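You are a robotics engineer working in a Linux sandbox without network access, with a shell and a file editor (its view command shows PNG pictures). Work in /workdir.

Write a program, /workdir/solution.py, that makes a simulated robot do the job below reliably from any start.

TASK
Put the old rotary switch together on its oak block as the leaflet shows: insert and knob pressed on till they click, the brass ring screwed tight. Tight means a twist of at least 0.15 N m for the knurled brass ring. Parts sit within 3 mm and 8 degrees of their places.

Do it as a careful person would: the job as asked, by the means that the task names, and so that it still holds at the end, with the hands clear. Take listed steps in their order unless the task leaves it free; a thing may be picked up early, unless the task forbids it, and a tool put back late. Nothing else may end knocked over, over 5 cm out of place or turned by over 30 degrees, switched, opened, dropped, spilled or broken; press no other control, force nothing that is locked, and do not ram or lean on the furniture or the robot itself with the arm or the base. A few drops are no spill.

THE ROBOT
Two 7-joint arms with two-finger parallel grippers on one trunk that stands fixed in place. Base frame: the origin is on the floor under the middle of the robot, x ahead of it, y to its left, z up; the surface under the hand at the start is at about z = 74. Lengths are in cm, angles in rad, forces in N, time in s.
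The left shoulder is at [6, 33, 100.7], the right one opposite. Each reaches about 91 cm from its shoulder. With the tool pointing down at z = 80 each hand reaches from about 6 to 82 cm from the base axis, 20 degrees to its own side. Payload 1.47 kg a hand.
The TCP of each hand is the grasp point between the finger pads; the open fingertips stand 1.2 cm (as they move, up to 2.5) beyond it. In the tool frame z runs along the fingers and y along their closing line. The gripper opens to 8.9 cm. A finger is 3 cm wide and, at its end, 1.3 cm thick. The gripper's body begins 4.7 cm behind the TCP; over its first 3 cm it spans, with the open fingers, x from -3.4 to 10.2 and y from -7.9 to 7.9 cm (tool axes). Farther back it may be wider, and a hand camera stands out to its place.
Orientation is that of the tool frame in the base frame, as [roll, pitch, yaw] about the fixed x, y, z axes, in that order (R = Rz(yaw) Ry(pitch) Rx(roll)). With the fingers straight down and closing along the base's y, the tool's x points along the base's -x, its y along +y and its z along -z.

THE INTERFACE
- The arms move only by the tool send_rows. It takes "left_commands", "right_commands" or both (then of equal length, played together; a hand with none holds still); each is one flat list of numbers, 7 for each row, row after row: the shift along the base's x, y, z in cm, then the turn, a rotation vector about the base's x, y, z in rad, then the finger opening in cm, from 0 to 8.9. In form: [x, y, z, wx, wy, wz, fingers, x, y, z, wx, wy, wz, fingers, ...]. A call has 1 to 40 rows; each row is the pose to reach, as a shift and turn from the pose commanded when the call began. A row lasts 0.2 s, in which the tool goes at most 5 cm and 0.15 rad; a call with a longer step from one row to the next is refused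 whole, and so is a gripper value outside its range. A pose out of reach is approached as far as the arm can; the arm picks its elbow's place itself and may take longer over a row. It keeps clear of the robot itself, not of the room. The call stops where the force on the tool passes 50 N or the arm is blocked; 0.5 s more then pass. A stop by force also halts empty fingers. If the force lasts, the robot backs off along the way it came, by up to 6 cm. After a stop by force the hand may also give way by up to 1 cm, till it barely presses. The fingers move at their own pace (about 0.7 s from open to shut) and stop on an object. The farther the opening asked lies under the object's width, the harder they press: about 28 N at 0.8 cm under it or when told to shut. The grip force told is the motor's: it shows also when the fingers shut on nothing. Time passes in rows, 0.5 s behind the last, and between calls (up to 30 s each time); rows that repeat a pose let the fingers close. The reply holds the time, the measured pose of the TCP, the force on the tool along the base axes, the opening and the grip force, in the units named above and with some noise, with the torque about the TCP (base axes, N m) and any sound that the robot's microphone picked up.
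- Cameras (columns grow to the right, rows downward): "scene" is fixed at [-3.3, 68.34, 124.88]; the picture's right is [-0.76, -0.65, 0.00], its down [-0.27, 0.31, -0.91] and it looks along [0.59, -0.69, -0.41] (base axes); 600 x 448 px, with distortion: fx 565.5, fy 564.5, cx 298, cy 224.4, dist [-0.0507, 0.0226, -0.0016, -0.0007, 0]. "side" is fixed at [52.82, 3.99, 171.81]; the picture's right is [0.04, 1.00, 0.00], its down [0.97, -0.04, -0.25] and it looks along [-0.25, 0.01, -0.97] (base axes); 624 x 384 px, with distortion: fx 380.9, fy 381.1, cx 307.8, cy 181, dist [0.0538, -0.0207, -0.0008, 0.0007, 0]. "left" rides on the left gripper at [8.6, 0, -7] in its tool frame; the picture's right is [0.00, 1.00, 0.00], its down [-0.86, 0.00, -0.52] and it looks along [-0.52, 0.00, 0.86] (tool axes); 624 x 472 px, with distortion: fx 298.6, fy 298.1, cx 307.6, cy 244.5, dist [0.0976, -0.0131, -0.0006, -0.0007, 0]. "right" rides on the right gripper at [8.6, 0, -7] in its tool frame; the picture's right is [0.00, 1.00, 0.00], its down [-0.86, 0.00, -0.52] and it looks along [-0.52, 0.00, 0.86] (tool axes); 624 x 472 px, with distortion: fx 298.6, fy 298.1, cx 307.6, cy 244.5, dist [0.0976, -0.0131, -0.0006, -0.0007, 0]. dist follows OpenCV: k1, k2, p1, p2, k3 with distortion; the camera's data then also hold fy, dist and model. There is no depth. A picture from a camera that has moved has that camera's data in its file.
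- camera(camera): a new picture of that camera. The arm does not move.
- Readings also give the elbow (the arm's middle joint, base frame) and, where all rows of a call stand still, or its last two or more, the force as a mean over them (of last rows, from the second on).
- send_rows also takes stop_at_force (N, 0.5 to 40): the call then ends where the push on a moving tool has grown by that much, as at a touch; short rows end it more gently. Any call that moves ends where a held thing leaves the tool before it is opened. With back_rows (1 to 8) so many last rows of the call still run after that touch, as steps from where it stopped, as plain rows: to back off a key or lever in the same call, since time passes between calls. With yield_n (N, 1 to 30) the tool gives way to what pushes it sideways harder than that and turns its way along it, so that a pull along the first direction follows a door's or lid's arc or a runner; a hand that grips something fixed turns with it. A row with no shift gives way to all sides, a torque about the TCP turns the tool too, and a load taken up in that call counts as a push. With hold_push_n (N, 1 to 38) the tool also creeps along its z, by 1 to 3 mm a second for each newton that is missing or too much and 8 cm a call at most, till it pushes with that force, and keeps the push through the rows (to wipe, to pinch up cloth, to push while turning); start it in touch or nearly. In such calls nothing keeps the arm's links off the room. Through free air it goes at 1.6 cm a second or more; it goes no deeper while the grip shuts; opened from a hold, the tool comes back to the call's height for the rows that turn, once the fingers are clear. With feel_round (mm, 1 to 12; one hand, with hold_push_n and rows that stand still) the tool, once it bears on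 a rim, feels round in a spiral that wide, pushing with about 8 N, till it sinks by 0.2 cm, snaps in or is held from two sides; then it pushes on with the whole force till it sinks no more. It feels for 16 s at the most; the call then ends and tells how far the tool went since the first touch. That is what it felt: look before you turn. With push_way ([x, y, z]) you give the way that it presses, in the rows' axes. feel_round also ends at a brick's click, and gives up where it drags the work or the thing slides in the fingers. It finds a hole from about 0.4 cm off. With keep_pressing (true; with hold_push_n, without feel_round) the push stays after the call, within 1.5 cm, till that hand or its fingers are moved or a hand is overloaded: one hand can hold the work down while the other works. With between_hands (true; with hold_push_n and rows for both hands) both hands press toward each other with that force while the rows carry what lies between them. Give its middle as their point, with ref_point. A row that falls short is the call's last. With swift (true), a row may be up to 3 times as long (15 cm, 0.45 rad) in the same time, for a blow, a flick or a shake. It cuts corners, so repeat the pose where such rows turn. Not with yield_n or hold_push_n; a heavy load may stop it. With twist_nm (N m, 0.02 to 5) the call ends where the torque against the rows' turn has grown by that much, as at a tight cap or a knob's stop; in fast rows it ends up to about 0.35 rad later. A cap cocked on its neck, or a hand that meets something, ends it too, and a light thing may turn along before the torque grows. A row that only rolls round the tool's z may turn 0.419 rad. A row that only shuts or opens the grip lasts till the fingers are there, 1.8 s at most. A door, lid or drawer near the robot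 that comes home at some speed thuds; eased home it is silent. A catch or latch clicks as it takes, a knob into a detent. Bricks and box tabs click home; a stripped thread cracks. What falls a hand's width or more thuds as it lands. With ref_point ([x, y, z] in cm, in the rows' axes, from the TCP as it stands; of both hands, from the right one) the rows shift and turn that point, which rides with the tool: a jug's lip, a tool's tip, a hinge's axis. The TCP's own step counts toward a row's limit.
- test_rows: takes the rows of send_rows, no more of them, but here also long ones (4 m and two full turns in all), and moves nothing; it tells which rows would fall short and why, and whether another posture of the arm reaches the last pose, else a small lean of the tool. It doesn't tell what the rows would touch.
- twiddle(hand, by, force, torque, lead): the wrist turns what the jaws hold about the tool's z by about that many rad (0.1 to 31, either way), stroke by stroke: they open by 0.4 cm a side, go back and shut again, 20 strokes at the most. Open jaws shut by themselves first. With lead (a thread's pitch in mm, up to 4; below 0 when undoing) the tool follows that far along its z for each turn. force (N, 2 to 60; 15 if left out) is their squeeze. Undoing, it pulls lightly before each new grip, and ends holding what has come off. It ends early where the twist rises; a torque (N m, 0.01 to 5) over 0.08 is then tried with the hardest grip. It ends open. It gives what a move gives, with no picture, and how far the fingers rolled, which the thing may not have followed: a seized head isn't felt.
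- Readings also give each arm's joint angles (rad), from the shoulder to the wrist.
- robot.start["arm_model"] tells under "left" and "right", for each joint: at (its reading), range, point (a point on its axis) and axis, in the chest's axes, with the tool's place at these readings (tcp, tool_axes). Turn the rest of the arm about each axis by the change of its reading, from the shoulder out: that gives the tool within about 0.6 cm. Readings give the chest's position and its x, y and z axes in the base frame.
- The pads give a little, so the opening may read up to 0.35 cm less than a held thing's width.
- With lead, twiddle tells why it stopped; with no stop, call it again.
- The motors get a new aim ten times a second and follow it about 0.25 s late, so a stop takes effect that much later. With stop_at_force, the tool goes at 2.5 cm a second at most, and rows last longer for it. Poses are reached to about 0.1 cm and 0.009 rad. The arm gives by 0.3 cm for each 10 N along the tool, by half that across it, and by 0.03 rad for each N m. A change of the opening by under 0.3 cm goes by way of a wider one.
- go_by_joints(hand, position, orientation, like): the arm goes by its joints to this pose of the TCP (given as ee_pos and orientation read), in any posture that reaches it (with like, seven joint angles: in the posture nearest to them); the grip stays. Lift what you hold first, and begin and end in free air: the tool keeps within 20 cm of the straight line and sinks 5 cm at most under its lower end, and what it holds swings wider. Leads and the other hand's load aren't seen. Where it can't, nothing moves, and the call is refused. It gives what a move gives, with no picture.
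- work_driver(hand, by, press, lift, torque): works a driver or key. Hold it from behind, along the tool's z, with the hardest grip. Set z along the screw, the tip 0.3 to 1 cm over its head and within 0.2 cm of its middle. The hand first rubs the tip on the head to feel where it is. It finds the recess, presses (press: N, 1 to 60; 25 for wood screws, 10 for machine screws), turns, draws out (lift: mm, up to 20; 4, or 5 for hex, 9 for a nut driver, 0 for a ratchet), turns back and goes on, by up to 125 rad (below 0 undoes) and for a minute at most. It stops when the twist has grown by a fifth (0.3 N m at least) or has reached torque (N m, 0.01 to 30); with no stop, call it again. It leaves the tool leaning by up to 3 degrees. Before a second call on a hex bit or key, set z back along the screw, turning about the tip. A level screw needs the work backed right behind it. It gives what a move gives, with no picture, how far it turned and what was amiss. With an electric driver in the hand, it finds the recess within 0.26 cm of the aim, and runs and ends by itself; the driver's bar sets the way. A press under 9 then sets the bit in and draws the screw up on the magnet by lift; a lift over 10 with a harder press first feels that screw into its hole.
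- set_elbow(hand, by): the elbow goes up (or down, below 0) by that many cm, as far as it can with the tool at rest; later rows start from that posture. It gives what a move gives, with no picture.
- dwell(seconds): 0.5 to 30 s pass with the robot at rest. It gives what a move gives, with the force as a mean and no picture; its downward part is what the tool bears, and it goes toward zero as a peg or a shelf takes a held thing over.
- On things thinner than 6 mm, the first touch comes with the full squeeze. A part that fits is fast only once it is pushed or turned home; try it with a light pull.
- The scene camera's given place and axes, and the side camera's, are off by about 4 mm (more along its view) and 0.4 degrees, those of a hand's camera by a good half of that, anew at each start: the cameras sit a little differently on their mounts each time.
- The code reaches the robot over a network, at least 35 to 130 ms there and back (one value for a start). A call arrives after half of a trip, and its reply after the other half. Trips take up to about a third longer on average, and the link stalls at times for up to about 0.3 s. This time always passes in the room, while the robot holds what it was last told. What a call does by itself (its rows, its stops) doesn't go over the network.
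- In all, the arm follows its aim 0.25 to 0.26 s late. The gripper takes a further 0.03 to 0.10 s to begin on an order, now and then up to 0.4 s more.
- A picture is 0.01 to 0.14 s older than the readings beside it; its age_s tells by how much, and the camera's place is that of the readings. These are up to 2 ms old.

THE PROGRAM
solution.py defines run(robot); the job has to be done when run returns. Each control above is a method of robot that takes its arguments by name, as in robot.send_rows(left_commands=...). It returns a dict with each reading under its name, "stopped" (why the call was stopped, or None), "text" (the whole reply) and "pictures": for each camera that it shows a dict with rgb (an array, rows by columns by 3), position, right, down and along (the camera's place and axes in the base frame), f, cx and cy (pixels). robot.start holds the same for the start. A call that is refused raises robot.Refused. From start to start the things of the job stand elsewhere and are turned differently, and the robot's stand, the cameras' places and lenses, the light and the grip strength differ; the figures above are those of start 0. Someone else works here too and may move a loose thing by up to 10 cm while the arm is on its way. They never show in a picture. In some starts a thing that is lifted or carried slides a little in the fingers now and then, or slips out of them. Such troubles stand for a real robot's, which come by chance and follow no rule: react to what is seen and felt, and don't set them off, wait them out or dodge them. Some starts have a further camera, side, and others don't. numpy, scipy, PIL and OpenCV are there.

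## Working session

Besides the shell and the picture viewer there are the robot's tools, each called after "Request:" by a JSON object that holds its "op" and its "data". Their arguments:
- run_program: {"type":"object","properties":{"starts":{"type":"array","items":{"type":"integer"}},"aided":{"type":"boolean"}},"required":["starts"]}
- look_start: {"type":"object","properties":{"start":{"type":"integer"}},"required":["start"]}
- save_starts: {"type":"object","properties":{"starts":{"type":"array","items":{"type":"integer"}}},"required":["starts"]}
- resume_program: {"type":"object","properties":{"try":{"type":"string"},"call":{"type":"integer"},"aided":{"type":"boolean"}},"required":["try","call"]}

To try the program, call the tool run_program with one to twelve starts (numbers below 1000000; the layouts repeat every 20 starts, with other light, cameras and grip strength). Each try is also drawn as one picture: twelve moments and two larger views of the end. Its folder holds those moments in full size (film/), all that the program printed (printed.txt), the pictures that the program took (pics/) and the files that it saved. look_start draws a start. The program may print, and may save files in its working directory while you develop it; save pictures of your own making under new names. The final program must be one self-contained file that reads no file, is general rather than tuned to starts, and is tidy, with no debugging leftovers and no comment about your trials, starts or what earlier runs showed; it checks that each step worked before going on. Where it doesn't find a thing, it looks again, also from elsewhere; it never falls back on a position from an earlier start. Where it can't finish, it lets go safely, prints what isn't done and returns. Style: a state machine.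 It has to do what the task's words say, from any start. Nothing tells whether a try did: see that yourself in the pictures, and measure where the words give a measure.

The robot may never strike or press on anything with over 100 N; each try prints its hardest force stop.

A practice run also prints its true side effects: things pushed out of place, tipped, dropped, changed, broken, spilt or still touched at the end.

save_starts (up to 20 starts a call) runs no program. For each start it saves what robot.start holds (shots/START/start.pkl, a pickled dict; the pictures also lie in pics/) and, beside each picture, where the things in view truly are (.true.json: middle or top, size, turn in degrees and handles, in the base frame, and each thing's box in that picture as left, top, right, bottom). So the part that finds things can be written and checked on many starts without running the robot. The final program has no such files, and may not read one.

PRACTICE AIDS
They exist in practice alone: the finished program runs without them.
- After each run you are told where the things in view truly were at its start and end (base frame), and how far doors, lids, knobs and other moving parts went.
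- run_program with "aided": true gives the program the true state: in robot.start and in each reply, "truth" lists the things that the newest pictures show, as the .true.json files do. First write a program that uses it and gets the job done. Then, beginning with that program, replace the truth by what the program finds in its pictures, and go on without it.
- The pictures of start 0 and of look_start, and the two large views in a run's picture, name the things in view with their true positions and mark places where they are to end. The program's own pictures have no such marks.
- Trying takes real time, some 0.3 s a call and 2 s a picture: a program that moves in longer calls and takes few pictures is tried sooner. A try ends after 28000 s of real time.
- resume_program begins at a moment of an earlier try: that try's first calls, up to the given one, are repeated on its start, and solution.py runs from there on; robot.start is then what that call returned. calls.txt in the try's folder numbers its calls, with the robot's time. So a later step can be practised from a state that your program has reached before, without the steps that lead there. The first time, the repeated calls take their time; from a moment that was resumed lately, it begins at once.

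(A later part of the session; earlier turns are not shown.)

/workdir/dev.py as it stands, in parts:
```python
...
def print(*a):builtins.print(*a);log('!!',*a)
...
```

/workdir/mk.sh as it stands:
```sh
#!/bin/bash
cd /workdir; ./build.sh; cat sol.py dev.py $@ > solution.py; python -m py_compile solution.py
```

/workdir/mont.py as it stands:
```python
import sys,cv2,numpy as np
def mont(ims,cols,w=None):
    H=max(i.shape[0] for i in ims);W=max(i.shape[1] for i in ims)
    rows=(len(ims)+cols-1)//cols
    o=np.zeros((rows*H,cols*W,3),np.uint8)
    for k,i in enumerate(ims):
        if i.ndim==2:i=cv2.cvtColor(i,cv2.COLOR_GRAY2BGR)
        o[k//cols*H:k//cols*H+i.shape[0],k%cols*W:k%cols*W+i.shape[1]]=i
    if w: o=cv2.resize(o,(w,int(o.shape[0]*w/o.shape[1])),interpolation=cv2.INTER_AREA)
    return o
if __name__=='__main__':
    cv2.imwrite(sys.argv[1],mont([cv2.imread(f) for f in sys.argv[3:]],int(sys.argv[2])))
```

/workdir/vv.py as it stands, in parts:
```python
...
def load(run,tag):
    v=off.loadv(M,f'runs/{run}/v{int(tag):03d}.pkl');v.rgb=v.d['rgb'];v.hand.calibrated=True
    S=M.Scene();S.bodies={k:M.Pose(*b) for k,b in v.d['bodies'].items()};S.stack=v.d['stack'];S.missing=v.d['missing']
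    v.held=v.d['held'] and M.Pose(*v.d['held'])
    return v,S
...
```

Request:
{"op": "run_program", "data": {"starts": [200,201,202,203,204,205,206,207,208,209,210,211]}}

```text
start 200: the program ran to its end; ended at 425 s after 263 calls; force stops 0; side effects: none; picture: runs/037_start200/film.png
truly, at the start (base frame, cm): oak switch block middle [35.3, 6.5, 75.5], turned -89.0 degrees; round switch cover middle [47.0, -7.0, 75.3], turned -103.0 degrees; porcelain switch insert middle [27.0, 9.2, 76.4], turned 18.0 degrees; knurled brass ring middle [42.3, 6.8, 74.4], turned -22.0 degrees; cream wing knob middle [46.7, -18.6, 75.2], turned 126.0 degrees; switch leaflet middle [70.2, 11.7, 87.3], turned -81.0 degrees
truly, at the end (base frame, cm): oak switch block middle [35.6, 6.8, 75.5], turned -101.0 degrees; round switch cover middle [36.5, 11.0, 77.4], turned -173.0 degrees; porcelain switch insert middle [36.5, 11.0, 78.5], turned -102.0 degrees; knurled brass ring middle [36.5, 11.0, 79.2], turned 78.0 degrees; cream wing knob middle [36.5, 11.0, 81.0], turned -101.0 degrees; two-hole fuse cover middle [35.0, 56.0, 75.8], turned -8.0 degrees; porcelain fuse cap middle [49.0, 59.0, 75.6], turned 90.0 degrees
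The switch is put together.

start 201: the program ran to its end; ended at 414 s after 248 calls; force stops 0; side effects: none; picture: runs/037_start201/film.png
truly, at the start (base frame, cm): oak switch block middle [42.5, -4.0, 75.5], turned -29.0 degrees; round switch cover middle [41.9, -17.8, 75.3], turned -92.0 degrees; porcelain switch insert middle [38.7, 8.3, 76.4], turned -94.0 degrees; knurled brass ring middle [30.0, -0.1, 74.4], turned 71.0 degrees; cream wing knob middle [30.9, -14.9, 75.2], turned 178.0 degrees; switch leaflet middle [68.9, 8.2, 87.3], turned -94.0 degrees; oil can middle [85.0, -37.0, 83.3], turned -100.0 degrees
truly, at the end (base frame, cm): oak switch block middle [42.4, -4.2, 75.5], turned -33.0 degrees; round switch cover middle [38.8, -1.9, 77.4], turned -150.0 degrees; porcelain switch insert middle [38.8, -1.9, 78.5], turned -32.0 degrees; knurled brass ring middle [38.8, -1.9, 79.2], turned 170.0 degrees; cream wing knob middle [38.8, -1.9, 81.0], turned 147.0 degrees; two-hole fuse cover middle [35.0, 56.0, 75.8], turned -8.0 degrees; porcelain fuse cap middle [49.0, 59.0, 75.6], turned 90.0 degrees
insert: out of reach
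The switch is put together.

start 202: the program ran to its end; ended at 561 s after 363 calls; force stops 0; side effects: none; picture: runs/037_start202/film.png
truly, at the start (base frame, cm): oak switch block middle [51.5, 5.6, 75.5], turned 68.0 degrees; round switch cover middle [45.4, -19.7, 75.3], turned 96.0 degrees; porcelain switch insert middle [39.6, -7.5, 76.4], turned 20.0 degrees; knurled brass ring middle [50.5, 21.0, 74.4], turned -42.0 degrees; cream wing knob middle [37.7, 2.4, 75.2], turned -109.0 degrees; two-hole fuse cover middle [45.0, 46.0, 75.8], turned -8.0 degrees; porcelain fuse cap middle [59.0, 49.0, 75.6], turned 90.0 degrees; switch leaflet middle [77.4, -6.1, 87.3], turned -80.0 degrees
truly, at the end (base frame, cm): oak switch block middle [52.3, 4.6, 75.5], turned 50.0 degrees; round switch cover middle [49.5, 1.3, 77.4], turned -4.0 degrees; porcelain switch insert middle [49.5, 1.3, 78.5], turned 50.0 degrees; knurled brass ring middle [49.5, 1.3, 79.2], turned 44.0 degrees; cream wing knob middle [49.5, 1.3, 81.0], turned 53.0 degrees; porcelain fuse cap middle [59.0, 49.0, 75.6], turned 90.0 degrees
insert: the insert did not go on
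insert: the insert did not go on
insert: the insert did not go on
insert: the insert did not go on
insert: the insert did not go on
The switch is put together.

start 203: the program ran to its end; ended at 408 s after 243 calls; force stops 0; side effects: none; picture: runs/037_start203/film.png
truly, at the start (base frame, cm): oak switch block middle [51.4, -7.1, 75.5], turned -14.0 degrees; round switch cover middle [56.9, 6.7, 75.3], turned 157.0 degrees; porcelain switch insert middle [58.6, 24.4, 76.4], turned 143.0 degrees; knurled brass ring middle [31.3, 29.7, 74.4], turned -167.0 degrees; cream wing knob middle [37.6, -15.4, 75.2], turned -56.0 degrees; switch leaflet middle [75.4, 7.6, 87.3], turned -88.0 degrees
truly, at the end (base frame, cm): oak switch block middle [51.8, -7.1, 75.5], turned -18.0 degrees; round switch cover middle [47.7, -5.7, 77.4], turned -168.0 degrees; porcelain switch insert middle [47.7, -5.7, 78.5], turned -18.0 degrees; knurled brass ring middle [47.7, -5.7, 79.2], turned -80.0 degrees; cream wing knob middle [47.7, -5.7, 81.0], turned 162.0 degrees; two-hole fuse cover middle [40.0, 56.0, 75.8], turned -8.0 degrees
The switch is put together.

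start 204: the program ran to its end; ended at 400 s after 251 calls; force stops 0; side effects: none; picture: runs/037_start204/film.png
truly, at the start (base frame, cm): oak switch block middle [53.2, -14.9, 75.5], turned -80.0 degrees; round switch cover middle [42.0, -36.2, 75.3], turned -94.0 degrees; porcelain switch insert middle [36.2, -7.8, 76.4], turned -18.0 degrees; knurled brass ring middle [36.3, 6.7, 74.4], turned 171.0 degrees; cream wing knob middle [41.4, -16.6, 75.2], turned 142.0 degrees; switch leaflet middle [72.8, -8.0, 87.3], turned -100.0 degrees
truly, at the end (base frame, cm): oak switch block middle [53.0, -14.8, 75.5], turned -88.0 degrees; round switch cover middle [52.8, -10.6, 77.4], turned -16.0 degrees; porcelain switch insert middle [52.8, -10.5, 78.5], turned -88.0 degrees; knurled brass ring middle [52.8, -10.5, 79.2], turned -34.0 degrees; cream wing knob middle [52.8, -10.5, 81.0], turned -88.0 degrees; two-hole fuse cover middle [40.0, 41.0, 75.8], turned -8.0 degrees; porcelain fuse cap middle [54.0, 44.0, 75.6], turned 90.0 degrees; slate fuse board middle [44.0, 62.0, 77.1], turned -92.0 degrees
The switch is put together.

start 205: the program ran to its end; ended at 384 s after 243 calls; force stops 0; side effects: none; picture: runs/037_start205/film.png
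truly, at the start (base frame, cm): oak switch block middle [31.6, -6.4, 75.5], turned -83.0 degrees; round switch cover middle [33.4, -22.8, 75.3], turned -30.0 degrees; porcelain switch insert middle [40.5, -0.9, 76.4], turned 131.0 degrees; knurled brass ring middle [49.8, -24.7, 74.4], turned -104.0 degrees; cream wing knob middle [39.9, -10.0, 75.2], turned -92.0 degrees; switch leaflet middle [64.1, 1.0, 87.3], turned -93.0 degrees; oil can middle [85.0, -47.0, 83.3], turned -100.0 degrees
truly, at the end (base frame, cm): oak switch block middle [31.2, -6.4, 75.5], turned -87.0 degrees; round switch cover middle [31.0, -2.1, 77.4], turned -84.0 degrees; porcelain switch insert middle [31.0, -2.1, 78.5], turned 93.0 degrees; knurled brass ring middle [31.0, -2.1, 79.2], turned -100.0 degrees; cream wing knob middle [31.0, -2.1, 81.0], turned -87.0 degrees; two-hole fuse cover middle [35.0, 46.0, 75.8], turned -8.0 degrees; porcelain fuse cap middle [49.0, 49.0, 75.6], turned 90.0 degrees; slate fuse board middle [39.0, 67.0, 77.1], turned -92.0 degrees
The switch is put together.

start 206: the program ran to its end; ended at 1528 s after 1037 calls; force stops 0; side effects: switch insert broken; picture: runs/037_start206/film.png
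truly, at the start (base frame, cm): oak switch block middle [40.6, -6.4, 75.5], turned 101.0 degrees; round switch cover middle [44.7, -26.3, 75.3], turned -176.0 degrees; porcelain switch insert middle [52.1, 5.0, 76.4], turned 90.0 degrees; knurled brass ring middle [51.7, -17.2, 74.4], turned 51.0 degrees; cream wing knob middle [53.0, -24.1, 75.2], turned -178.0 degrees; switch leaflet middle [69.2, -21.2, 87.3], turned -83.0 degrees; two-hole fuse cover middle [40.0, 41.0, 75.8], turned -8.0 degrees
truly, at the end (base frame, cm): oak switch block middle [40.6, -6.4, 75.5], turned 101.0 degrees; round switch cover middle [44.7, -26.3, 75.3], turned -176.0 degrees; porcelain switch insert middle [-790.1, 159.9, -6002.4], turned 149.0 degrees; knurled brass ring middle [51.7, -17.2, 74.4], turned 51.0 degrees; cream wing knob middle [53.0, -24.1, 75.2], turned -178.0 degrees; two-hole fuse cover middle [40.0, 41.0, 75.8], turned -8.0 degrees; porcelain fuse cap middle [54.0, 44.0, 75.6], turned 90.0 degrees; slate fuse board middle [44.0, 62.0, 77.1], turned -92.0 degrees
insert: the block is not under the hand
insert: stopped (right hand): the held thing left the tool; the commanded pose is now the measured one
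insert: the insert is nowhere to be seen
insert: the insert is not in sight
insert: the insert is nowhere to be seen
Not done: insert, cover, ring, screw, knob, check

start 207: the program ran to its end; ended at 413 s after 259 calls; force stops 0; side effects: none; picture: runs/037_start207/film.png
truly, at the start (base frame, cm): oak switch block middle [47.7, -9.1, 75.5], turned 65.0 degrees; round switch cover middle [46.6, -24.7, 75.3], turned -19.0 degrees; porcelain switch insert middle [41.4, 6.0, 76.4], turned -90.0 degrees; knurled brass ring middle [52.1, 4.0, 74.4], turned 2.0 degrees; cream wing knob middle [31.3, -1.5, 75.2], turned -6.0 degrees; switch leaflet middle [73.2, 5.9, 87.3], turned -94.0 degrees; two-hole fuse cover middle [40.0, 46.0, 75.8], turned -8.0 degrees
truly, at the end (base frame, cm): oak switch block middle [48.5, -9.1, 75.5], turned 54.0 degrees; round switch cover middle [46.0, -12.6, 77.4], turned -105.0 degrees; porcelain switch insert middle [46.0, -12.6, 78.5], turned -127.0 degrees; knurled brass ring middle [46.0, -12.6, 79.2], turned -27.0 degrees; cream wing knob middle [46.0, -12.6, 81.0], turned 55.0 degrees; two-hole fuse cover middle [40.0, 46.0, 75.8], turned -8.0 degrees; porcelain fuse cap middle [54.0, 49.0, 75.6], turned 90.0 degrees; slate fuse board middle [44.0, 67.0, 77.1], turned -92.0 degrees
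cover: the fingers met something
The switch is put together.

start 208: the program ran to its end; ended at 602 s after 379 calls; force stops 0; side effects: none; picture: runs/037_start208/film.png
truly, at the start (base frame, cm): oak switch block middle [38.9, -19.6, 75.5], turned 52.0 degrees; round switch cover middle [46.6, 1.1, 75.3], turned 136.0 degrees; porcelain switch insert middle [38.3, 13.8, 76.4], turned -161.0 degrees; knurled brass ring middle [57.4, 21.6, 74.4], turned -32.0 degrees; cream wing knob middle [38.7, 0.2, 75.2], turned -114.0 degrees; switch leaflet middle [72.6, 8.3, 87.3], turned -87.0 degrees
truly, at the end (base frame, cm): oak switch block middle [39.5, -18.7, 75.5], turned 43.0 degrees; round switch cover middle [36.4, -21.6, 77.4], turned 165.0 degrees; porcelain switch insert middle [36.4, -21.6, 78.5], turned 43.0 degrees; knurled brass ring middle [36.4, -21.6, 79.2], turned 46.0 degrees; cream wing knob middle [36.4, -21.6, 81.0], turned -136.0 degrees; two-hole fuse cover middle [40.0, 61.0, 75.8], turned -8.0 degrees
Not done: the ring's twist (only 0.11 N m was felt)

start 209: the program ran to its end; ended at 452 s after 288 calls; force stops 0; side effects: none; picture: runs/037_start209/film.png
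truly, at the start (base frame, cm): oak switch block middle [53.3, 4.1, 75.5], turned -139.0 degrees; round switch cover middle [39.1, -5.8, 75.3], turned -75.0 degrees; porcelain switch insert middle [37.2, 3.8, 76.4], turned 124.0 degrees; knurled brass ring middle [31.4, -11.6, 74.4], turned -177.0 degrees; cream wing knob middle [30.7, -0.3, 75.2], turned 97.0 degrees; switch leaflet middle [74.5, -8.2, 87.3], turned -95.0 degrees
truly, at the end (base frame, cm): oak switch block middle [53.1, 4.8, 75.5], turned -157.0 degrees; round switch cover middle [57.0, 6.5, 77.4], turned -176.0 degrees; porcelain switch insert middle [57.0, 6.5, 78.5], turned 21.0 degrees; knurled brass ring middle [57.0, 6.5, 79.2], turned -176.0 degrees; cream wing knob middle [57.0, 6.5, 81.0], turned -156.0 degrees; two-hole fuse cover middle [40.0, 51.0, 75.8], turned -8.0 degrees
insert: the insert did not go on
insert: the insert did not go on
The switch is put together.

start 210: the program ran to its end; ended at 386 s after 239 calls; force stops 0; side effects: none; picture: runs/037_start210/film.png
truly, at the start (base frame, cm): oak switch block middle [35.2, -3.7, 75.5], turned 163.0 degrees; round switch cover middle [28.5, -18.2, 75.3], turned 52.0 degrees; porcelain switch insert middle [52.9, 12.6, 76.4], turned 77.0 degrees; knurled brass ring middle [44.8, -18.7, 74.4], turned 39.0 degrees; cream wing knob middle [52.2, -18.3, 75.2], turned 146.0 degrees; switch leaflet middle [71.0, -4.8, 87.3], turned -86.0 degrees
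truly, at the end (base frame, cm): oak switch block middle [37.6, -2.7, 75.5], turned 142.0 degrees; round switch cover middle [41.0, -5.4, 77.4], turned -55.0 degrees; porcelain switch insert middle [41.0, -5.4, 78.5], turned -38.0 degrees; knurled brass ring middle [41.0, -5.4, 79.2], turned 142.0 degrees; cream wing knob middle [41.0, -5.4, 81.0], turned 144.0 degrees; two-hole fuse cover middle [40.0, 51.0, 75.8], turned -8.0 degrees
The switch is put together.

start 211: the program ran to its end; ended at 388 s after 236 calls; force stops 0; side effects: none; picture: runs/037_start211/film.png
truly, at the start (base frame, cm): oak switch block middle [39.4, -37.8, 75.5], turned -130.0 degrees; round switch cover middle [53.1, -19.1, 75.3], turned -27.0 degrees; porcelain switch insert middle [41.6, -15.6, 76.4], turned -44.0 degrees; knurled brass ring middle [47.9, -7.2, 74.4], turned 8.0 degrees; cream wing knob middle [66.2, -32.2, 75.2], turned 37.0 degrees; switch leaflet middle [73.1, -3.1, 87.3], turned -98.0 degrees
truly, at the end (base frame, cm): oak switch block middle [39.4, -37.4, 75.5], turned -138.0 degrees; round switch cover middle [42.6, -34.6, 77.4], turned -11.0 degrees; porcelain switch insert middle [42.6, -34.6, 78.5], turned 42.0 degrees; knurled brass ring middle [42.6, -34.6, 79.2], turned 159.0 degrees; cream wing knob middle [42.6, -34.6, 81.0], turned 42.0 degrees; two-hole fuse cover middle [40.0, 41.0, 75.8], turned -8.0 degrees; porcelain fuse cap middle [54.0, 44.0, 75.6], turned 90.0 degrees
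The switch is put together.
```

View /workdir/runs/037_start206/film.png

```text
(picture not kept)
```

```bash
cd /workdir && ls runs/037_start206 && sed -n 1,75p runs/037_start206/calls.txt | cut -c1-200; ls runs/037_start206/pics | head -40
```

```text
calls.txt
film
film.png
pics
printed.txt
solution.py
1 4.2 s go_by_joints
2 5.8 s go_by_joints
3 7.2 s go_by_joints
4 8.7 s go_by_joints
5 10.4 s go_by_joints
6 10.4 s camera
7 12.6 s go_by_joints
8 14.5 s go_by_joints
9 16.5 s go_by_joints
10 18.5 s go_by_joints
11 18.5 s camera
12 19.8 s send_rows
13 21.6 s go_by_joints
14 23.2 s go_by_joints
15 25.2 s go_by_joints
16 25.2 s camera
17 27.0 s go_by_joints
18 27.1 s camera
19 29.9 s go_by_joints
20 29.9 s camera
21 31.5 s go_by_joints
22 31.5 s camera
23 33.6 s send_rows
24 35.5 s go_by_joints
25 37.2 s go_by_joints
26 39.2 s go_by_joints
27 39.2 s camera
28 41.0 s send_rows
29 44.6 s send_rows
30 44.6 s camera
31 46.4 s send_rows
32 48.2 s send_rows
33 49.7 s send_rows
34 51.2 s go_by_joints
35 53.1 s go_by_joints
36 54.5 s send_rows
37 54.5 s camera
38 56.7 s send_rows
39 58.9 s go_by_joints
40 60.1 s go_by_joints
41 60.2 s camera
42 65.0 s go_by_joints
43 66.2 s send_rows
44 68.8 s go_by_joints
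45 68.8 s camera
46 72.8 s go_by_joints
47 72.8 s camera
48 76.0 s go_by_joints
49 78.6 s go_by_joints
50 81.1 s go_by_joints
51 81.2 s camera
52 83.4 s go_by_joints
53 85.2 s go_by_joints
54 86.2 s send_rows
55 88.6 s go_by_joints
56 90.2 s go_by_joints
57 91.9 s go_by_joints
58 91.9 s camera
59 95.2 s go_by_joints
60 97.8 s go_by_joints
61 100.4 s go_by_joints
62 100.4 s camera
63 102.4 s go_by_joints
64 103.8 s go_by_joints
65 105.5 s go_by_joints
66 107.2 s go_by_joints
67 108.5 s send_rows
68 110.6 s go_by_joints
69 112.2 s go_by_joints
70 113.7 s go_by_joints
71 113.8 s camera
72 115.7 s go_by_joints
73 115.7 s camera
74 118.5 s go_by_joints
75 118.5 s camera
000_left.json
000_left.png
000_right.json
000_right.png
000_scene.json
000_scene.png
000_side.json
000_side.png
007_left.json
007_left.png
014_right.json
014_right.png
020_right.json
020_right.png
022_right.json
022_right.png
024_right.json
024_right.png
027_right.json
027_right.png
033_right.json
033_right.png
037_right.json
037_right.png
045_right.json
045_right.png
050_right.json
050_right.png
055_right.json
055_right.png
058_right.json
058_right.png
063_right.json
063_right.png
072_left.json
072_left.png
077_left.json
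077_left.png
088_right.json
088_right.png
```

```bash
cd /workdir && python -c "
from PIL import Image
import sys
d='runs/037_start206/pics/'
ims=[Image.open(d+n+'_right.png') for n in ('037','045','050','055')]
W,H=ims[0].size
o=Image.new('RGB',(2*W,2*H))
for i,m in enumerate(ims):o.paste(m,((i%2)*W,(i//2)*H))
o.save('tmp/g.png')"; for n in 037 045 050 055; do python -c "
import json;d=json.load(open('runs/037_start206/pics/${n}_right.json'));print({k:d[k] for k in d if k in('position','along')})"; done
```

```text
{'position': [45.03, 9.85, 83.63], 'along': [0.426, -0.2975, -0.8545]}
{'position': [32.87, -8.94, 89.84], 'along': [0.5071, -0.0965, -0.8564]}
{'position': [18.7, -8.52, 111.79], 'along': [0.5131, -0.0413, -0.8574]}
{'position': [18.7, -8.59, 111.71], 'along': [0.5162, -0.0412, -0.8555]}
```

View /workdir/tmp/g.png

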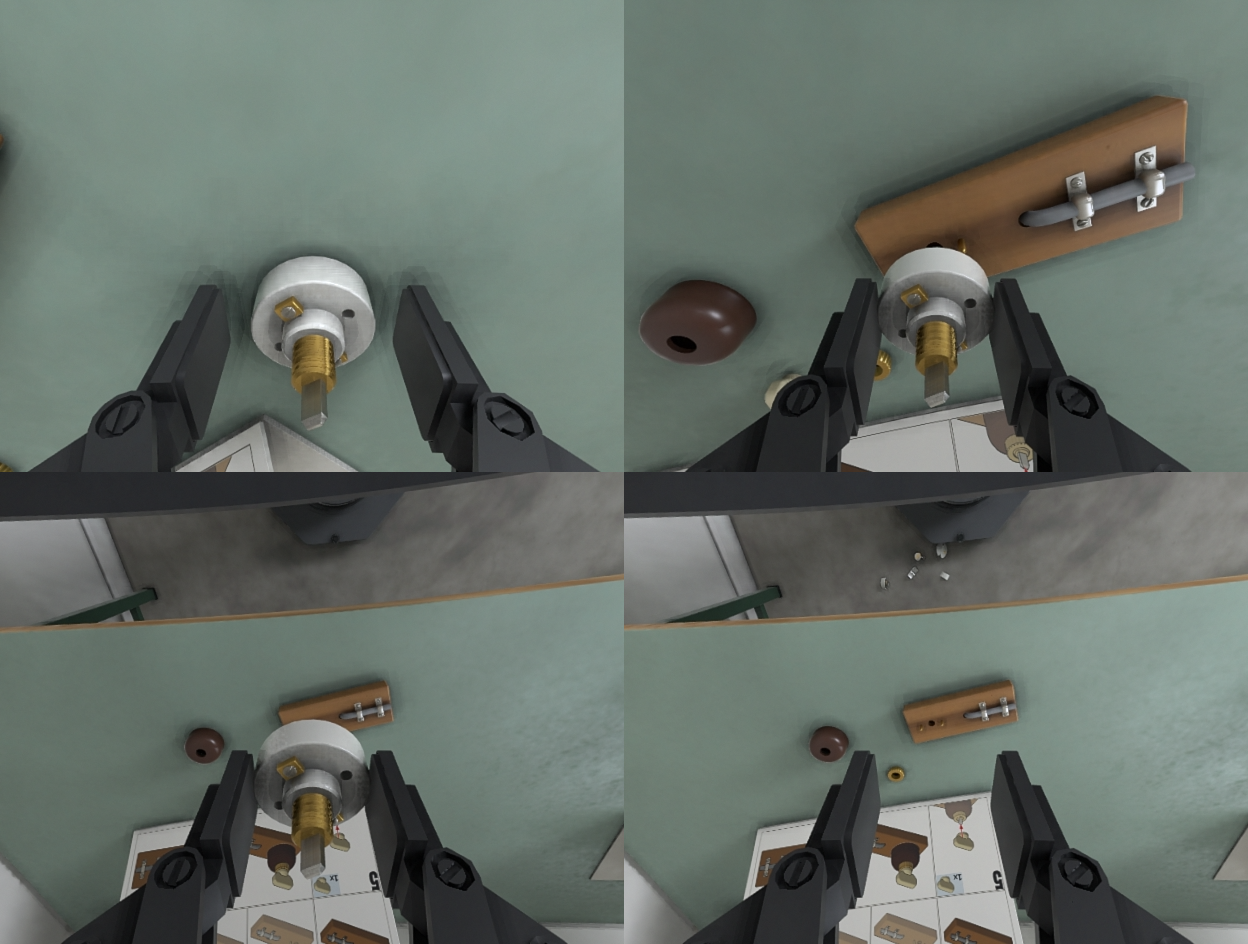

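```bash
cd /workdir && ./mk.sh && cat sl.py vv.py
```

```text
import sys,re,os
run,a,b=sys.argv[1:4];drop=sys.argv[4].split(',') if len(sys.argv)>4 else []
f=f'runs/{run}/log.txt'
if not os.path.exists(f):f=f'runs/{run}/printed.txt'
on=False
for l in open(f):
    if not on and re.search(a,l):on=True
    elif on and re.search(b,l):break
    if not on:continue
    l=l.strip().replace('<run','').replace(', ',',');l=re.sub(r'\.0(?=[],])','',l);l=re.sub(r' +',' ',l)
    l=re.sub(r'stopped in row (\d+) \(\w+ hand\): the (\w+).*',r'STOP\1:\2',l)
    if 'E' in drop:l=re.sub(r' E\[[^]]*\] j\S+','',l)
    if 'b' in drop:l=re.sub(r'block=\[[^]]*\]/(\S+)/\S+',r'b\1',l)
    if 'h' in drop:l=re.sub(r' inhand=\S+','',l)
    if 't' in drop:l=re.sub(r'^\[\d+\] ','',l)
    if 'z' in drop:l=re.sub(r'(\w)\w+=\[[^,]*,[^,]*,([^]]*)\]',r'\1\2',l)
    if 'p' in drop:l=re.sub(r'\[[-\d.]+,[-\d.]+,([\d.]+)\] y',r'z\1 y',l)
    if 'LOOK' in l and 'L' in drop:continue
    print(l[:260])
"""vv.py RUN tags... : picture with outlines + colour classes"""
import sys,pickle,numpy as np,cv2,sol as M,off
from mont import mont
PAL=np.array([(60,120,60),(255,255,255),(170,220,230),(30,90,170),(30,30,90),(0,200,230),(200,60,0),(0,0,0)],np.uint8)
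def load(run,tag):
    v=off.loadv(M,f'runs/{run}/v{int(tag):03d}.pkl');v.rgb=v.d['rgb'];v.hand.calibrated=True
    S=M.Scene();S.bodies={k:M.Pose(*b) for k,b in v.d['bodies'].items()};S.stack=v.d['stack'];S.missing=v.d['missing']
    v.held=v.d['held'] and M.Pose(*v.d['held'])
    return v,S
if __name__=='__main__':
    ims=[];cls='-c' in sys.argv;A=[a for a in sys.argv[2:] if a!='-c']
    for t in A:
        v,S=load(sys.argv[1],t);im=np.ascontiguousarray(v.rgb[...,::-1]);B=S.present
        if v.held:B[v.d['step']]=v.tool@v.held
        for n in B:
            for q in v.outline(n,B,5)[1]:cv2.circle(im,tuple(np.round(q).astype(int).tolist()),0,(255,0,255),-1)
        cv2.putText(im,t+' '+v.d['who'],(5,18),0,.6,(0,255,255),1)
        ims+=[im]+([PAL[v.colours]] if cls else [])
    cv2.imwrite('tmp/g.png',mont(ims,min(len(ims),4 if len(ims)>4 else 2),1600 if len(ims)>4 else None))
```

Request:
{"op": "run_program", "data": {"starts": [201,202,206,207,208,209,210], "aided": true}}

```text
start 201: the program ran to its end; ended at 464 s after 281 calls; force stops 0; side effects: none; picture: runs/038_start201/film.png
truly, at the start (base frame, cm): oak switch block middle [42.5, -4.0, 75.5], turned -29.0 degrees; round switch cover middle [41.9, -17.8, 75.3], turned -92.0 degrees; porcelain switch insert middle [38.7, 8.3, 76.4], turned -94.0 degrees; knurled brass ring middle [30.0, -0.1, 74.4], turned 71.0 degrees; cream wing knob middle [30.9, -14.9, 75.2], turned 178.0 degrees; switch leaflet middle [68.9, 8.2, 87.3], turned -94.0 degrees; oil can middle [85.0, -37.0, 83.3], turned -100.0 degrees
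truly, at the end (base frame, cm): oak switch block middle [42.1, -4.5, 75.5], turned -34.0 degrees; round switch cover middle [38.5, -2.1, 77.4], turned -25.0 degrees; porcelain switch insert middle [38.5, -2.1, 78.5], turned 145.0 degrees; knurled brass ring middle [38.5, -2.1, 79.2], turned 176.0 degrees; cream wing knob middle [38.5, -2.1, 81.0], turned 146.0 degrees; two-hole fuse cover middle [35.0, 56.0, 75.8], turned -8.0 degrees; porcelain fuse cap middle [49.0, 59.0, 75.6], turned 90.0 degrees
insert: out of reach
insert: the fingers met something
The switch is put together.
sounds {'heard': 5, 'snap': 4, 'pop': 2} real 504 sim 463.8 pics 55

start 202: the program ran to its end; ended at 478 s after 313 calls; force stops 0; side effects: none; picture: runs/038_start202/film.png
truly, at the start (base frame, cm): oak switch block middle [51.5, 5.6, 75.5], turned 68.0 degrees; round switch cover middle [45.4, -19.7, 75.3], turned 96.0 degrees; porcelain switch insert middle [39.6, -7.5, 76.4], turned 20.0 degrees; knurled brass ring middle [50.5, 21.0, 74.4], turned -42.0 degrees; cream wing knob middle [37.7, 2.4, 75.2], turned -109.0 degrees; two-hole fuse cover middle [45.0, 46.0, 75.8], turned -8.0 degrees; porcelain fuse cap middle [59.0, 49.0, 75.6], turned 90.0 degrees; switch leaflet middle [77.4, -6.1, 87.3], turned -80.0 degrees
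truly, at the end (base frame, cm): oak switch block middle [52.3, 4.5, 75.5], turned 51.0 degrees; round switch cover middle [49.6, 1.2, 77.4], turned -3.0 degrees; porcelain switch insert middle [49.6, 1.2, 78.5], turned -130.0 degrees; knurled brass ring middle [49.6, 1.2, 79.2], turned -85.0 degrees; cream wing knob middle [49.6, 1.2, 81.0], turned 55.0 degrees; porcelain fuse cap middle [59.0, 49.0, 75.6], turned 90.0 degrees
insert: the insert is not between the fingers
insert: the block is not under the hand
The switch is put together.
sounds {'heard': 2, 'snap': 2} real 523 sim 477.6 pics 61

start 206: the program ran to its end; ended at 792 s after 519 calls; force stops 0; side effects: switch insert on the floor; switch insert was dropped, not set down; picture: runs/038_start206/film.png
truly, at the start (base frame, cm): oak switch block middle [40.6, -6.4, 75.5], turned 101.0 degrees; round switch cover middle [44.7, -26.3, 75.3], turned -176.0 degrees; porcelain switch insert middle [52.1, 5.0, 76.4], turned 90.0 degrees; knurled brass ring middle [51.7, -17.2, 74.4], turned 51.0 degrees; cream wing knob middle [53.0, -24.1, 75.2], turned -178.0 degrees; switch leaflet middle [69.2, -21.2, 87.3], turned -83.0 degrees; two-hole fuse cover middle [40.0, 41.0, 75.8], turned -8.0 degrees
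truly, at the end (base frame, cm): oak switch block middle [40.6, -6.4, 75.5], turned 101.0 degrees; round switch cover middle [44.7, -26.3, 75.3], turned -176.0 degrees; porcelain switch insert middle [-11.8, -28.8, 1.5], turned -103.0 degrees; knurled brass ring middle [51.7, -17.2, 74.4], turned 51.0 degrees; cream wing knob middle [53.0, -24.1, 75.2], turned -178.0 degrees; two-hole fuse cover middle [40.0, 41.0, 75.8], turned -8.0 degrees; porcelain fuse cap middle [54.0, 44.0, 75.6], turned 90.0 degrees; slate fuse board middle [44.0, 62.0, 77.1], turned -92.0 degrees
insert: the insert is not between the fingers
insert: the insert did not go on
insert: stopped (right hand): the held thing left the tool; the commanded pose is now the measured one
insert: the block is not under the hand
insert: stopped (right hand): the held thing left the tool; the commanded pose is now the measured one
insert: the insert is nowhere to be seen
Not done: insert, cover, ring, screw, knob, check
sounds {'heard': 2, 'thud': 2} real 741 sim 792.2 pics 113

start 207: the program ran to its end; ended at 362 s after 227 calls; force stops 0; side effects: none; picture: runs/038_start207/film.png
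truly, at the start (base frame, cm): oak switch block middle [47.7, -9.1, 75.5], turned 65.0 degrees; round switch cover middle [46.6, -24.7, 75.3], turned -19.0 degrees; porcelain switch insert middle [41.4, 6.0, 76.4], turned -90.0 degrees; knurled brass ring middle [52.1, 4.0, 74.4], turned 2.0 degrees; cream wing knob middle [31.3, -1.5, 75.2], turned -6.0 degrees; switch leaflet middle [73.2, 5.9, 87.3], turned -94.0 degrees; two-hole fuse cover middle [40.0, 46.0, 75.8], turned -8.0 degrees
truly, at the end (base frame, cm): oak switch block middle [48.5, -9.0, 75.5], turned 57.0 degrees; round switch cover middle [46.2, -12.6, 77.4], turned -101.0 degrees; porcelain switch insert middle [46.2, -12.6, 78.5], turned -123.0 degrees; knurled brass ring middle [46.2, -12.6, 79.2], turned -22.0 degrees; cream wing knob middle [46.2, -12.6, 81.0], turned 57.0 degrees; two-hole fuse cover middle [40.0, 46.0, 75.8], turned -8.0 degrees; porcelain fuse cap middle [54.0, 49.0, 75.6], turned 90.0 degrees; slate fuse board middle [44.0, 67.0, 77.1], turned -92.0 degrees
The switch is put together.
sounds {'heard': 2, 'snap': 2} real 366 sim 361.9 pics 43

start 208: the program ran to its end; ended at 654 s after 409 calls; force stops 0; side effects: none; picture: runs/038_start208/film.png
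truly, at the start (base frame, cm): oak switch block middle [38.9, -19.6, 75.5], turned 52.0 degrees; round switch cover middle [46.6, 1.1, 75.3], turned 136.0 degrees; porcelain switch insert middle [38.3, 13.8, 76.4], turned -161.0 degrees; knurled brass ring middle [57.4, 21.6, 74.4], turned -32.0 degrees; cream wing knob middle [38.7, 0.2, 75.2], turned -114.0 degrees; switch leaflet middle [72.6, 8.3, 87.3], turned -87.0 degrees
truly, at the end (base frame, cm): oak switch block middle [39.4, -18.9, 75.5], turned 44.0 degrees; round switch cover middle [36.3, -21.9, 77.4], turned 166.0 degrees; porcelain switch insert middle [36.3, -21.9, 78.5], turned 44.0 degrees; knurled brass ring middle [36.3, -21.9, 79.2], turned 74.0 degrees; cream wing knob middle [36.3, -21.9, 81.0], turned -137.0 degrees; two-hole fuse cover middle [40.0, 61.0, 75.8], turned -8.0 degrees
ring: the ring is not between the fingers
Not done: the ring's twist (only 0.04 N m was felt)
sounds {'heard': 2, 'snap': 2} real 774 sim 653.7 pics 71

start 209: the program ran to its end; ended at 405 s after 257 calls; force stops 0; side effects: none; picture: runs/038_start209/film.png
truly, at the start (base frame, cm): oak switch block middle [53.3, 4.1, 75.5], turned -139.0 degrees; round switch cover middle [39.1, -5.8, 75.3], turned -75.0 degrees; porcelain switch insert middle [37.2, 3.8, 76.4], turned 124.0 degrees; knurled brass ring middle [31.4, -11.6, 74.4], turned -177.0 degrees; cream wing knob middle [30.7, -0.3, 75.2], turned 97.0 degrees; switch leaflet middle [74.5, -8.2, 87.3], turned -95.0 degrees
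truly, at the end (base frame, cm): oak switch block middle [52.7, 3.8, 75.5], turned -152.0 degrees; round switch cover middle [56.5, 5.8, 77.4], turned -19.0 degrees; porcelain switch insert middle [56.5, 5.9, 78.5], turned 27.0 degrees; knurled brass ring middle [56.5, 5.9, 79.2], turned -171.0 degrees; cream wing knob middle [56.5, 5.9, 81.0], turned -152.0 degrees; two-hole fuse cover middle [40.0, 51.0, 75.8], turned -8.0 degrees
cover: the fingers met something
The switch is put together.
sounds {'heard': 4, 'snap': 3, 'pop': 1} real 431 sim 405.4 pics 49

start 210: the program ran to its end; ended at 440 s after 275 calls; force stops 0; side effects: none; picture: runs/038_start210/film.png
truly, at the start (base frame, cm): oak switch block middle [35.2, -3.7, 75.5], turned 163.0 degrees; round switch cover middle [28.5, -18.2, 75.3], turned 52.0 degrees; porcelain switch insert middle [52.9, 12.6, 76.4], turned 77.0 degrees; knurled brass ring middle [44.8, -18.7, 74.4], turned 39.0 degrees; cream wing knob middle [52.2, -18.3, 75.2], turned 146.0 degrees; switch leaflet middle [71.0, -4.8, 87.3], turned -86.0 degrees
truly, at the end (base frame, cm): oak switch block middle [34.7, -2.8, 75.5], turned 158.0 degrees; round switch cover middle [38.7, -4.5, 77.4], turned -18.0 degrees; porcelain switch insert middle [38.7, -4.5, 78.5], turned 158.0 degrees; knurled brass ring middle [38.7, -4.5, 79.2], turned 163.0 degrees; cream wing knob middle [38.7, -4.5, 81.0], turned 158.0 degrees; two-hole fuse cover middle [40.0, 51.0, 75.8], turned -8.0 degrees
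insert: the fingers met something
The switch is put together.
sounds {'heard': 2, 'snap': 2} real 473 sim 440.1 pics 54
```

```bash
cd /workdir && python sl.py 038_start206 'CALIBRATE' 'zzzz' E,t | head -110 | cut -c1-210
```

```text
== CALIBRATE insert clicks 0 turns 0.00
r grip<look_round [25.98,-39.01,104.98] y163 F[-0.2,-1.4,0.6] Tz0.03 o8.9 g0 block=[41.42,-10.62,74]/101/0 insert=[52.1,5,74]/90/0
r swing<travel [30.73,-29.8,98.93] y140 F[0.2,0.4,-0.4] Tz-0.01 o8.9 g0 block=[41.42,-10.62,74]/101/0 insert=[52.1,5,74]/90/0
r swing<travel [35.5,-20.51,92.97] y109 F[1.2,-0.5,0.6] Tz-0.02 o8.9 g0 block=[41.42,-10.62,74]/101/0 insert=[52.1,5,74]/90/0
r swing<travel [40.26,-11.32,87.02] y71 F[0.7,-0.4,-0.4] Tz0.0 o8.9 g0 block=[41.42,-10.62,74]/101/0 insert=[52.1,5,74]/90/0
LOOK v004 look_round<calibrate
r swing<travel [40.08,-7.87,87.15] y128 F[0.2,0.2,1.3] Tz-0.01 o8.9 g0 block=[41.42,-10.62,74]/101/0 insert=[52.1,5,74]/90/0
LOOK v005 look_round<calibrate
r swing<travel [43.38,-8.93,86.98] y-174 F[-0.2,-0.1,-0.6] Tz0.02 o8.9 g0 block=[41.42,-10.62,74]/101/0 insert=[52.1,5,74]/90/0
LOOK v006 look_round<calibrate
r swing<travel [45.13,-11.98,86.05] y145 F[0.5,0.4,0.1] Tz-0.02 o8.9 g0 block=[41.42,-10.62,74]/101/0 insert=[52.1,5,74]/90/0
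LOOK v007 look_round<calibrate
SEE search block True [0.97] <[41.24,-10.61,74] 100.9> err=[-0.18,0.01,0]/-0
SEE search block True [0.99] <[41.34,-10.73,74] 100.9> err=[-0.08,-0.11,0]/-0
SEE search block True [0.97] <[41.46,-10.76,74] 100.9> err=[0.04,-0.14,0]/-0
SEE search block True [0.94] <[41.34,-10.75,74] 100.8> err=[-0.08,-0.13,0]/-0
FIT calibrate block 1.0 <[41.4,-10.61,74] 100.7> [-0.11 0.02 0.09] 4
== LOCATE insert clicks 0 turns 0.00
== GRASP insert clicks 0 turns 0.00
r grip<grasp [45.13,-11.96,86.07] y146 F[-0.9,0.2,0.4] Tz-0.01 o6.59 g0 block=[41.42,-10.62,74]/101/0 insert=[52.1,5,74]/90/0
r swing<travel [47.45,-6.27,86.75] y-154 F[-0.2,0.4,0.4] Tz0.02 o6.59 g0 block=[41.42,-10.62,74]/101/0 insert=[52.1,5,74]/90/0
r swing<travel [49.64,-0.67,87.33] y-94 F[0.8,0,-1.1] Tz-0.02 o6.59 g0 block=[41.42,-10.62,74]/101/0 insert=[52.1,5,74]/90/0
r swing<travel [51.97,4.98,87.99] y-35 F[-0.3,-0.1,0.1] Tz-0.01 o6.59 g0 block=[41.42,-10.62,74]/101/0 insert=[52.1,5,74]/90/0
LOOK v008 sight<grasp
SEE search insert True [0.97] <[52.11,4.96,74] 89.4> err=[0.01,-0.04,0]/-1
r move<grasp [52.12,4.93,82.9] y-35 F[-0.8,-1,0.3] Tz-0.04 o6.59 g0 block=[41.42,-10.62,74]/101/0 insert=[50.1,11.9,74]/92/0
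r move<grasp [52.09,4.92,76.68] y-35 F[0.6,-0.2,0.8] Tz0.01 o6.59 g0 block=[41.42,-10.62,74]/101/0 insert=[50.1,11.9,74]/92/0
LOOK v009 grasp<<module>
SEE follow insert False [0]
!! insert: the insert is not between the fingers
== RECOVER insert clicks 0 turns 0.00
r grip<back_off [52.05,4.96,76.69] y-35 F[-0.2,0.2,0.4] Tz-0.02 o8.04 g0 block=[41.42,-10.62,74]/101/0 insert=[50.1,11.9,74]/92/0
r move<rise [52.16,5.01,87] y-35 F[-1.1,0.6,-0.2] Tz0.01 o8.04 g0 block=[41.42,-10.62,74]/101/0 insert=[50.1,11.9,74]/92/0
== LOCATE insert clicks 0 turns 0.00
r swing<travel [44.9,4.71,95.88] y-17 F[-0.3,0,-0.5] Tz-0.01 o8.04 g0 block=[41.42,-10.62,74]/101/0 insert=[50.1,11.9,74]/92/0
r swing<travel [37.74,4.47,104.79] y3 F[-0.1,0.3,-0.8] Tz0.01 o8.04 g0 block=[41.42,-10.62,74]/101/0 insert=[50.1,11.9,74]/92/0
LOOK v010 find<locate
r grip<look_round [37.76,4.46,104.74] y3 F[0.6,-0.3,-1.5] Tz-0.01 o8.88 g0 block=[41.42,-10.62,74]/101/0 insert=[50.1,11.9,74]/92/0
r swing<travel [41.63,6.17,98.64] y-91 F[-0.3,-0.6,-0.6] Tz0.0 o8.88 g0 block=[41.42,-10.62,74]/101/0 insert=[50.1,11.9,74]/92/0
r swing<travel [45.46,7.9,92.62] y176 F[0.1,0.7,0.4] Tz-0.02 o8.88 g0 block=[41.42,-10.62,74]/101/0 insert=[50.1,11.9,74]/92/0
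r swing<travel [49.32,9.64,86.53] y82 F[0.3,-0.2,-0.5] Tz0.01 o8.88 g0 block=[41.42,-10.62,74]/101/0 insert=[50.1,11.9,74]/92/0
LOOK v011 look_round<find
r swing<travel [48.58,12.82,86.68] y140 F[0.3,0.3,0.3] Tz-0.01 o8.88 g0 block=[41.42,-10.62,74]/101/0 insert=[50.1,11.9,74]/92/0
LOOK v012 look_round<find
r swing<travel [52.14,12.52,86.5] y-163 F[-1,0.1,0.3] Tz0.0 o8.88 g0 block=[41.42,-10.62,74]/101/0 insert=[50.1,11.9,74]/92/0
LOOK v013 look_round<find
r swing<travel [54.41,9.78,85.97] y157 F[-0.2,-0.4,-0.5] Tz0.01 o8.88 g0 block=[41.42,-10.62,74]/101/0 insert=[50.1,11.9,74]/92/0
r move<travel [54.43,9.81,85.55] y157 F[-0.3,0.2,0.1] Tz-0.01 o8.88 g0 block=[41.42,-10.62,74]/101/0 insert=[50.1,11.9,74]/92/0
LOOK v014 look_round<find
FIT search_anyhow insert 0.88 <[50.08,11.97,74.06] -5.5>
FIT search_anyhow insert 0.37 <[50.65,11.88,78.37] 31.2>
FIT search_anyhow insert 0.93 <[50.08,11.97,74.07] 108.1>
FIT search_anyhow insert 0.59 <[49.66,12.17,74.96] -171.2>
FIT search_anyhow insert 0.6 <[50.87,12.78,76.44] -68.2>
FIT search_anyhow insert 0.53 <[49.25,10.96,76.51] -69.1>
FIT search_anyhow insert 0.55 <[49.99,10.78,76.44] 49.4>
FIT search_anyhow insert 0.56 <[50.79,11.59,76.38] -150.3>
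SEE search_anyhow insert True [0.93,0.88,0.6] <[50.08,11.97,74] 108.1> err=[-0.02,0.07,0]/16
== GRASP insert clicks 0 turns 0.00
r grip<grasp [54.43,9.81,85.56] y157 F[-0.3,-0.4,0.4] Tz-0.02 o6.6 g0 block=[41.42,-10.62,74]/101/0 insert=[50.1,11.9,74]/92/0
r move<rise [54.42,9.83,86.04] y157 F[0.1,0.6,-0.6] Tz0.0 o6.6 g0 block=[41.42,-10.62,74]/101/0 insert=[50.1,11.9,74]/92/0
r swing<travel [52.23,10.85,87.05] y-110 F[0.1,0,0.5] Tz0.01 o6.6 g0 block=[41.42,-10.62,74]/101/0 insert=[50.1,11.9,74]/92/0
r swing<travel [50.1,12.01,88.04] y-16 F[0.1,-0.8,0] Tz-0.01 o6.6 g0 block=[41.42,-10.62,74]/101/0 insert=[50.1,11.9,74]/92/0
LOOK v015 sight<grasp
SEE search insert True [0.96] <[50.08,11.98,74] 92.0> err=[-0.02,0.08,0]/-0
r move<grasp [50.01,11.95,83.07] y-32 F[-0.4,-0.4,0.2] Tz-0.04 o6.6 g0 block=[41.42,-10.62,74]/101/0 insert=[50.1,11.9,74]/92/0
r move<grasp [50.05,12.07,76.66] y-32 F[0,0.4,-0.1] Tz0.0 o6.6 g0 block=[41.42,-10.62,74]/101/0 insert=[50.1,11.9,74]/92/0 inhand=[-0.14,-0.11,2.66]
LOOK v016 grasp<<module>
SEE follow insert True [0.68] <[50.14,11.92,74] 78.1> err=[0.04,0.02,0]/-14
r grip<grasp [50.06,12.07,76.69] y-32 F[-0.4,-0.1,-0.3] Tz-0.02 o4.57 g28 block=[41.42,-10.62,74]/101/0 insert=[50.1,12,74]/92/0 inhand=[-0.08,-0.03,2.69]
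r move<rise [50.04,12.02,78.25] y-32 F[0,0.3,-0.5] Tz0.04 o4.57 g28 block=[41.42,-10.62,74]/101/0 insert=[50.1,12,75.5]/92/0 inhand=[-0.07,0.03,2.75]
r move<rise [50.08,12.05,85.97] y-32 F[-0.4,0.9,-0.9] Tz0.02 o4.57 g28 block=[41.42,-10.62,74]/101/0 insert=[50.2,12,83.3]/92/0 inhand=[-0.13,0.03,2.67]
== LOCATE insert clicks 0 turns 0.00
== ALIGN insert clicks 0 turns 0.00
r swing<travel [45.64,0.68,85.98] y-20 F[-0.7,0.2,-1.5] Tz-0.02 o4.57 g28 block=[41.42,-10.62,74]/101/0 insert=[45.7,0.7,83.3]/104/0 inhand=[-0.06,0.03,2.68]
r swing<travel [41.24,-10.5,86.02] y-10 F[-0.4,1.1,-1.4] Tz-0.02 o4.57 g28 block=[41.42,-10.62,74]/101/0 insert=[41.3,-10.5,83.3]/114/0 inhand=[-0.06,-0,2.72]
r move<align [41.43,-10.57,82.78] y-10 F[0.4,0.4,-0.8] Tz0.04 o4.57 g27 block=[41.42,-10.62,74]/101/0 insert=[41.5,-10.6,79.8]/113/0 inhand=[-0.08,-0.03,2.98]
LOOK v017 align<<module>
FIT measure_held insert 0.74 <[41.57,-10.58,79.87] 103.6>
FIT measure_held insert 0.82 <[41.58,-10.57,79.84] 106.6>
FIT measure_held insert 0.54 <[41.58,-10.56,79.34] 104.5>
FIT measure_held insert 0.47 <[41.58,-10.56,78.91] 102.5>
HELD <[-0.15,0.01,2.94] -116.5>
SEE follow block True [0.6,0.54,0.36] <[41.41,-10.47,74] 100.6> err=[-0.01,0.15,0]/-0
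r move<align [41.14,-10.42,80.59] y-16 F[0.3,0.2,0.3] Tz0.02 o4.57 g27 block=[41.42,-10.62,74]/101/0 insert=[41.2,-10.4,77.6]/107/0 inhand=[-0.04,0.03,2.99]
LOOK v018 align<<module>
FIT measure_held insert 0.78 <[41.29,-10.47,77.67] 103.7>
FIT measure_held insert 0.52 <[41.29,-10.48,77.22] 104.1>
FIT measure_held insert 0.44 <[41.3,-10.47,76.91] 100.8>
FIT measure_held insert 0.48 <[41.3,-10.46,76.45] 103.5>
HELD <[-0.15,-0,2.92] -119.6>
SEE follow block True [0.93] <[41.43,-10.44,74] 100.6> err=[0,0.18,0]/-0
r move<align [41.28,-10.36,80.47] y-19 F[-0.1,-0.1,-0.2] Tz0.0 o4.57 g28 block=[41.42,-10.62,74]/101/0 insert=[41.3,-10.4,77.5]/103/0 inhand=[-0.02,-0.03,2.97]
== SEAT insert clicks 0 turns 0.00
r move<seat [41.27,-10.37,80.09] y-19 F[0.1,0.6,-0.6] Tz0.01 o4.57 g28 block=[41.42,-10.62,74]/101/0 insert=[41.3,-10.4,77.1]/103/0 inhand=[-0.03,-0.02,2.99] | STOP5:force
r move<seat [41.3,-10.36,80.09] y-19 F[-2.8,-1.3,7.4] Tz-0.02 o4.57 g28 block=[41.42,-10.62,74]/101/0 insert=[41.4,-10.4,77.1]/103/0 inhand=[-0.11,-0.01,2.99]
!! insert: the insert did not go on
== RECOVER insert clicks 0 turns 0.00
r move<rise [41.16,-10.36,86.8] y-19 F[-0.1,0,-1.8] Tz-0.03 o4.57 g28 block=[41.42,-10.62,74]/101/0 insert=[41.2,-10.4,83.8]/103/0 inhand=[-0.06,-0.01,3]
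== LOCATE insert clicks 0 turns 0.00
== SET_DOWN insert clicks 0 turns 0.00
r swing<travel [42.42,-5.38,86.76] y-67 F[0,0.4,-0.4] Tz-0.04 o3.08 g0 block=[41.42,-10.62,74]/101/0 insert=[41.8,-7,75.6]/68/22 | stopped (right hand): the held thing left the tool
!! insert: stopped (right hand): the held thing left the tool; the commanded pose is now the measured one
== RECOVER insert clicks 0 turns 0.00
r grip<back_off [42.46,-5.49,86.78] y-67 F[-0.3,0,0] Tz-0.02 o4.61 g0 block=[41.42,-10.62,74]/101/0 insert=[41.8,-7,75.6]/68/22
== LOCATE insert clicks 0 turns 0.00
r swing<travel [35.25,-5.41,95.75] y-34 F[-1.2,0.7,-0.5] Tz-0.01 o4.61 g0 block=[41.42,-10.62,74]/101/0 insert=[41.8,-7,75.6]/68/22
r swing<travel [28.09,-5.42,104.68] y0 F[1,0.1,0] Tz-0.01 o4.61 g0 block=[41.42,-10.62,74]/101/0 insert=[41.8,-7,75.6]/68/22
LOOK v019 find<locate
r grip<look_round [28.14,-5.42,104.67] y0 F[-0.8,0.4,-0.4] Tz0.02 o8.85 g0 block=[41.42,-10.62,74]/101/0 insert=[41.8,-7,75.6]/68/22Traceback (most recent call last):
  File "/workdir/sl.py", line 19, in <module>
    print(l[:260])
    ~~~~~^^^^^^^^^
BrokenPipeError: [Errno 32] Broken pipe
```

```bash
cd /workdir && python vv.py 038_start206 16 17 18 19
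```

```text
(no output)
```

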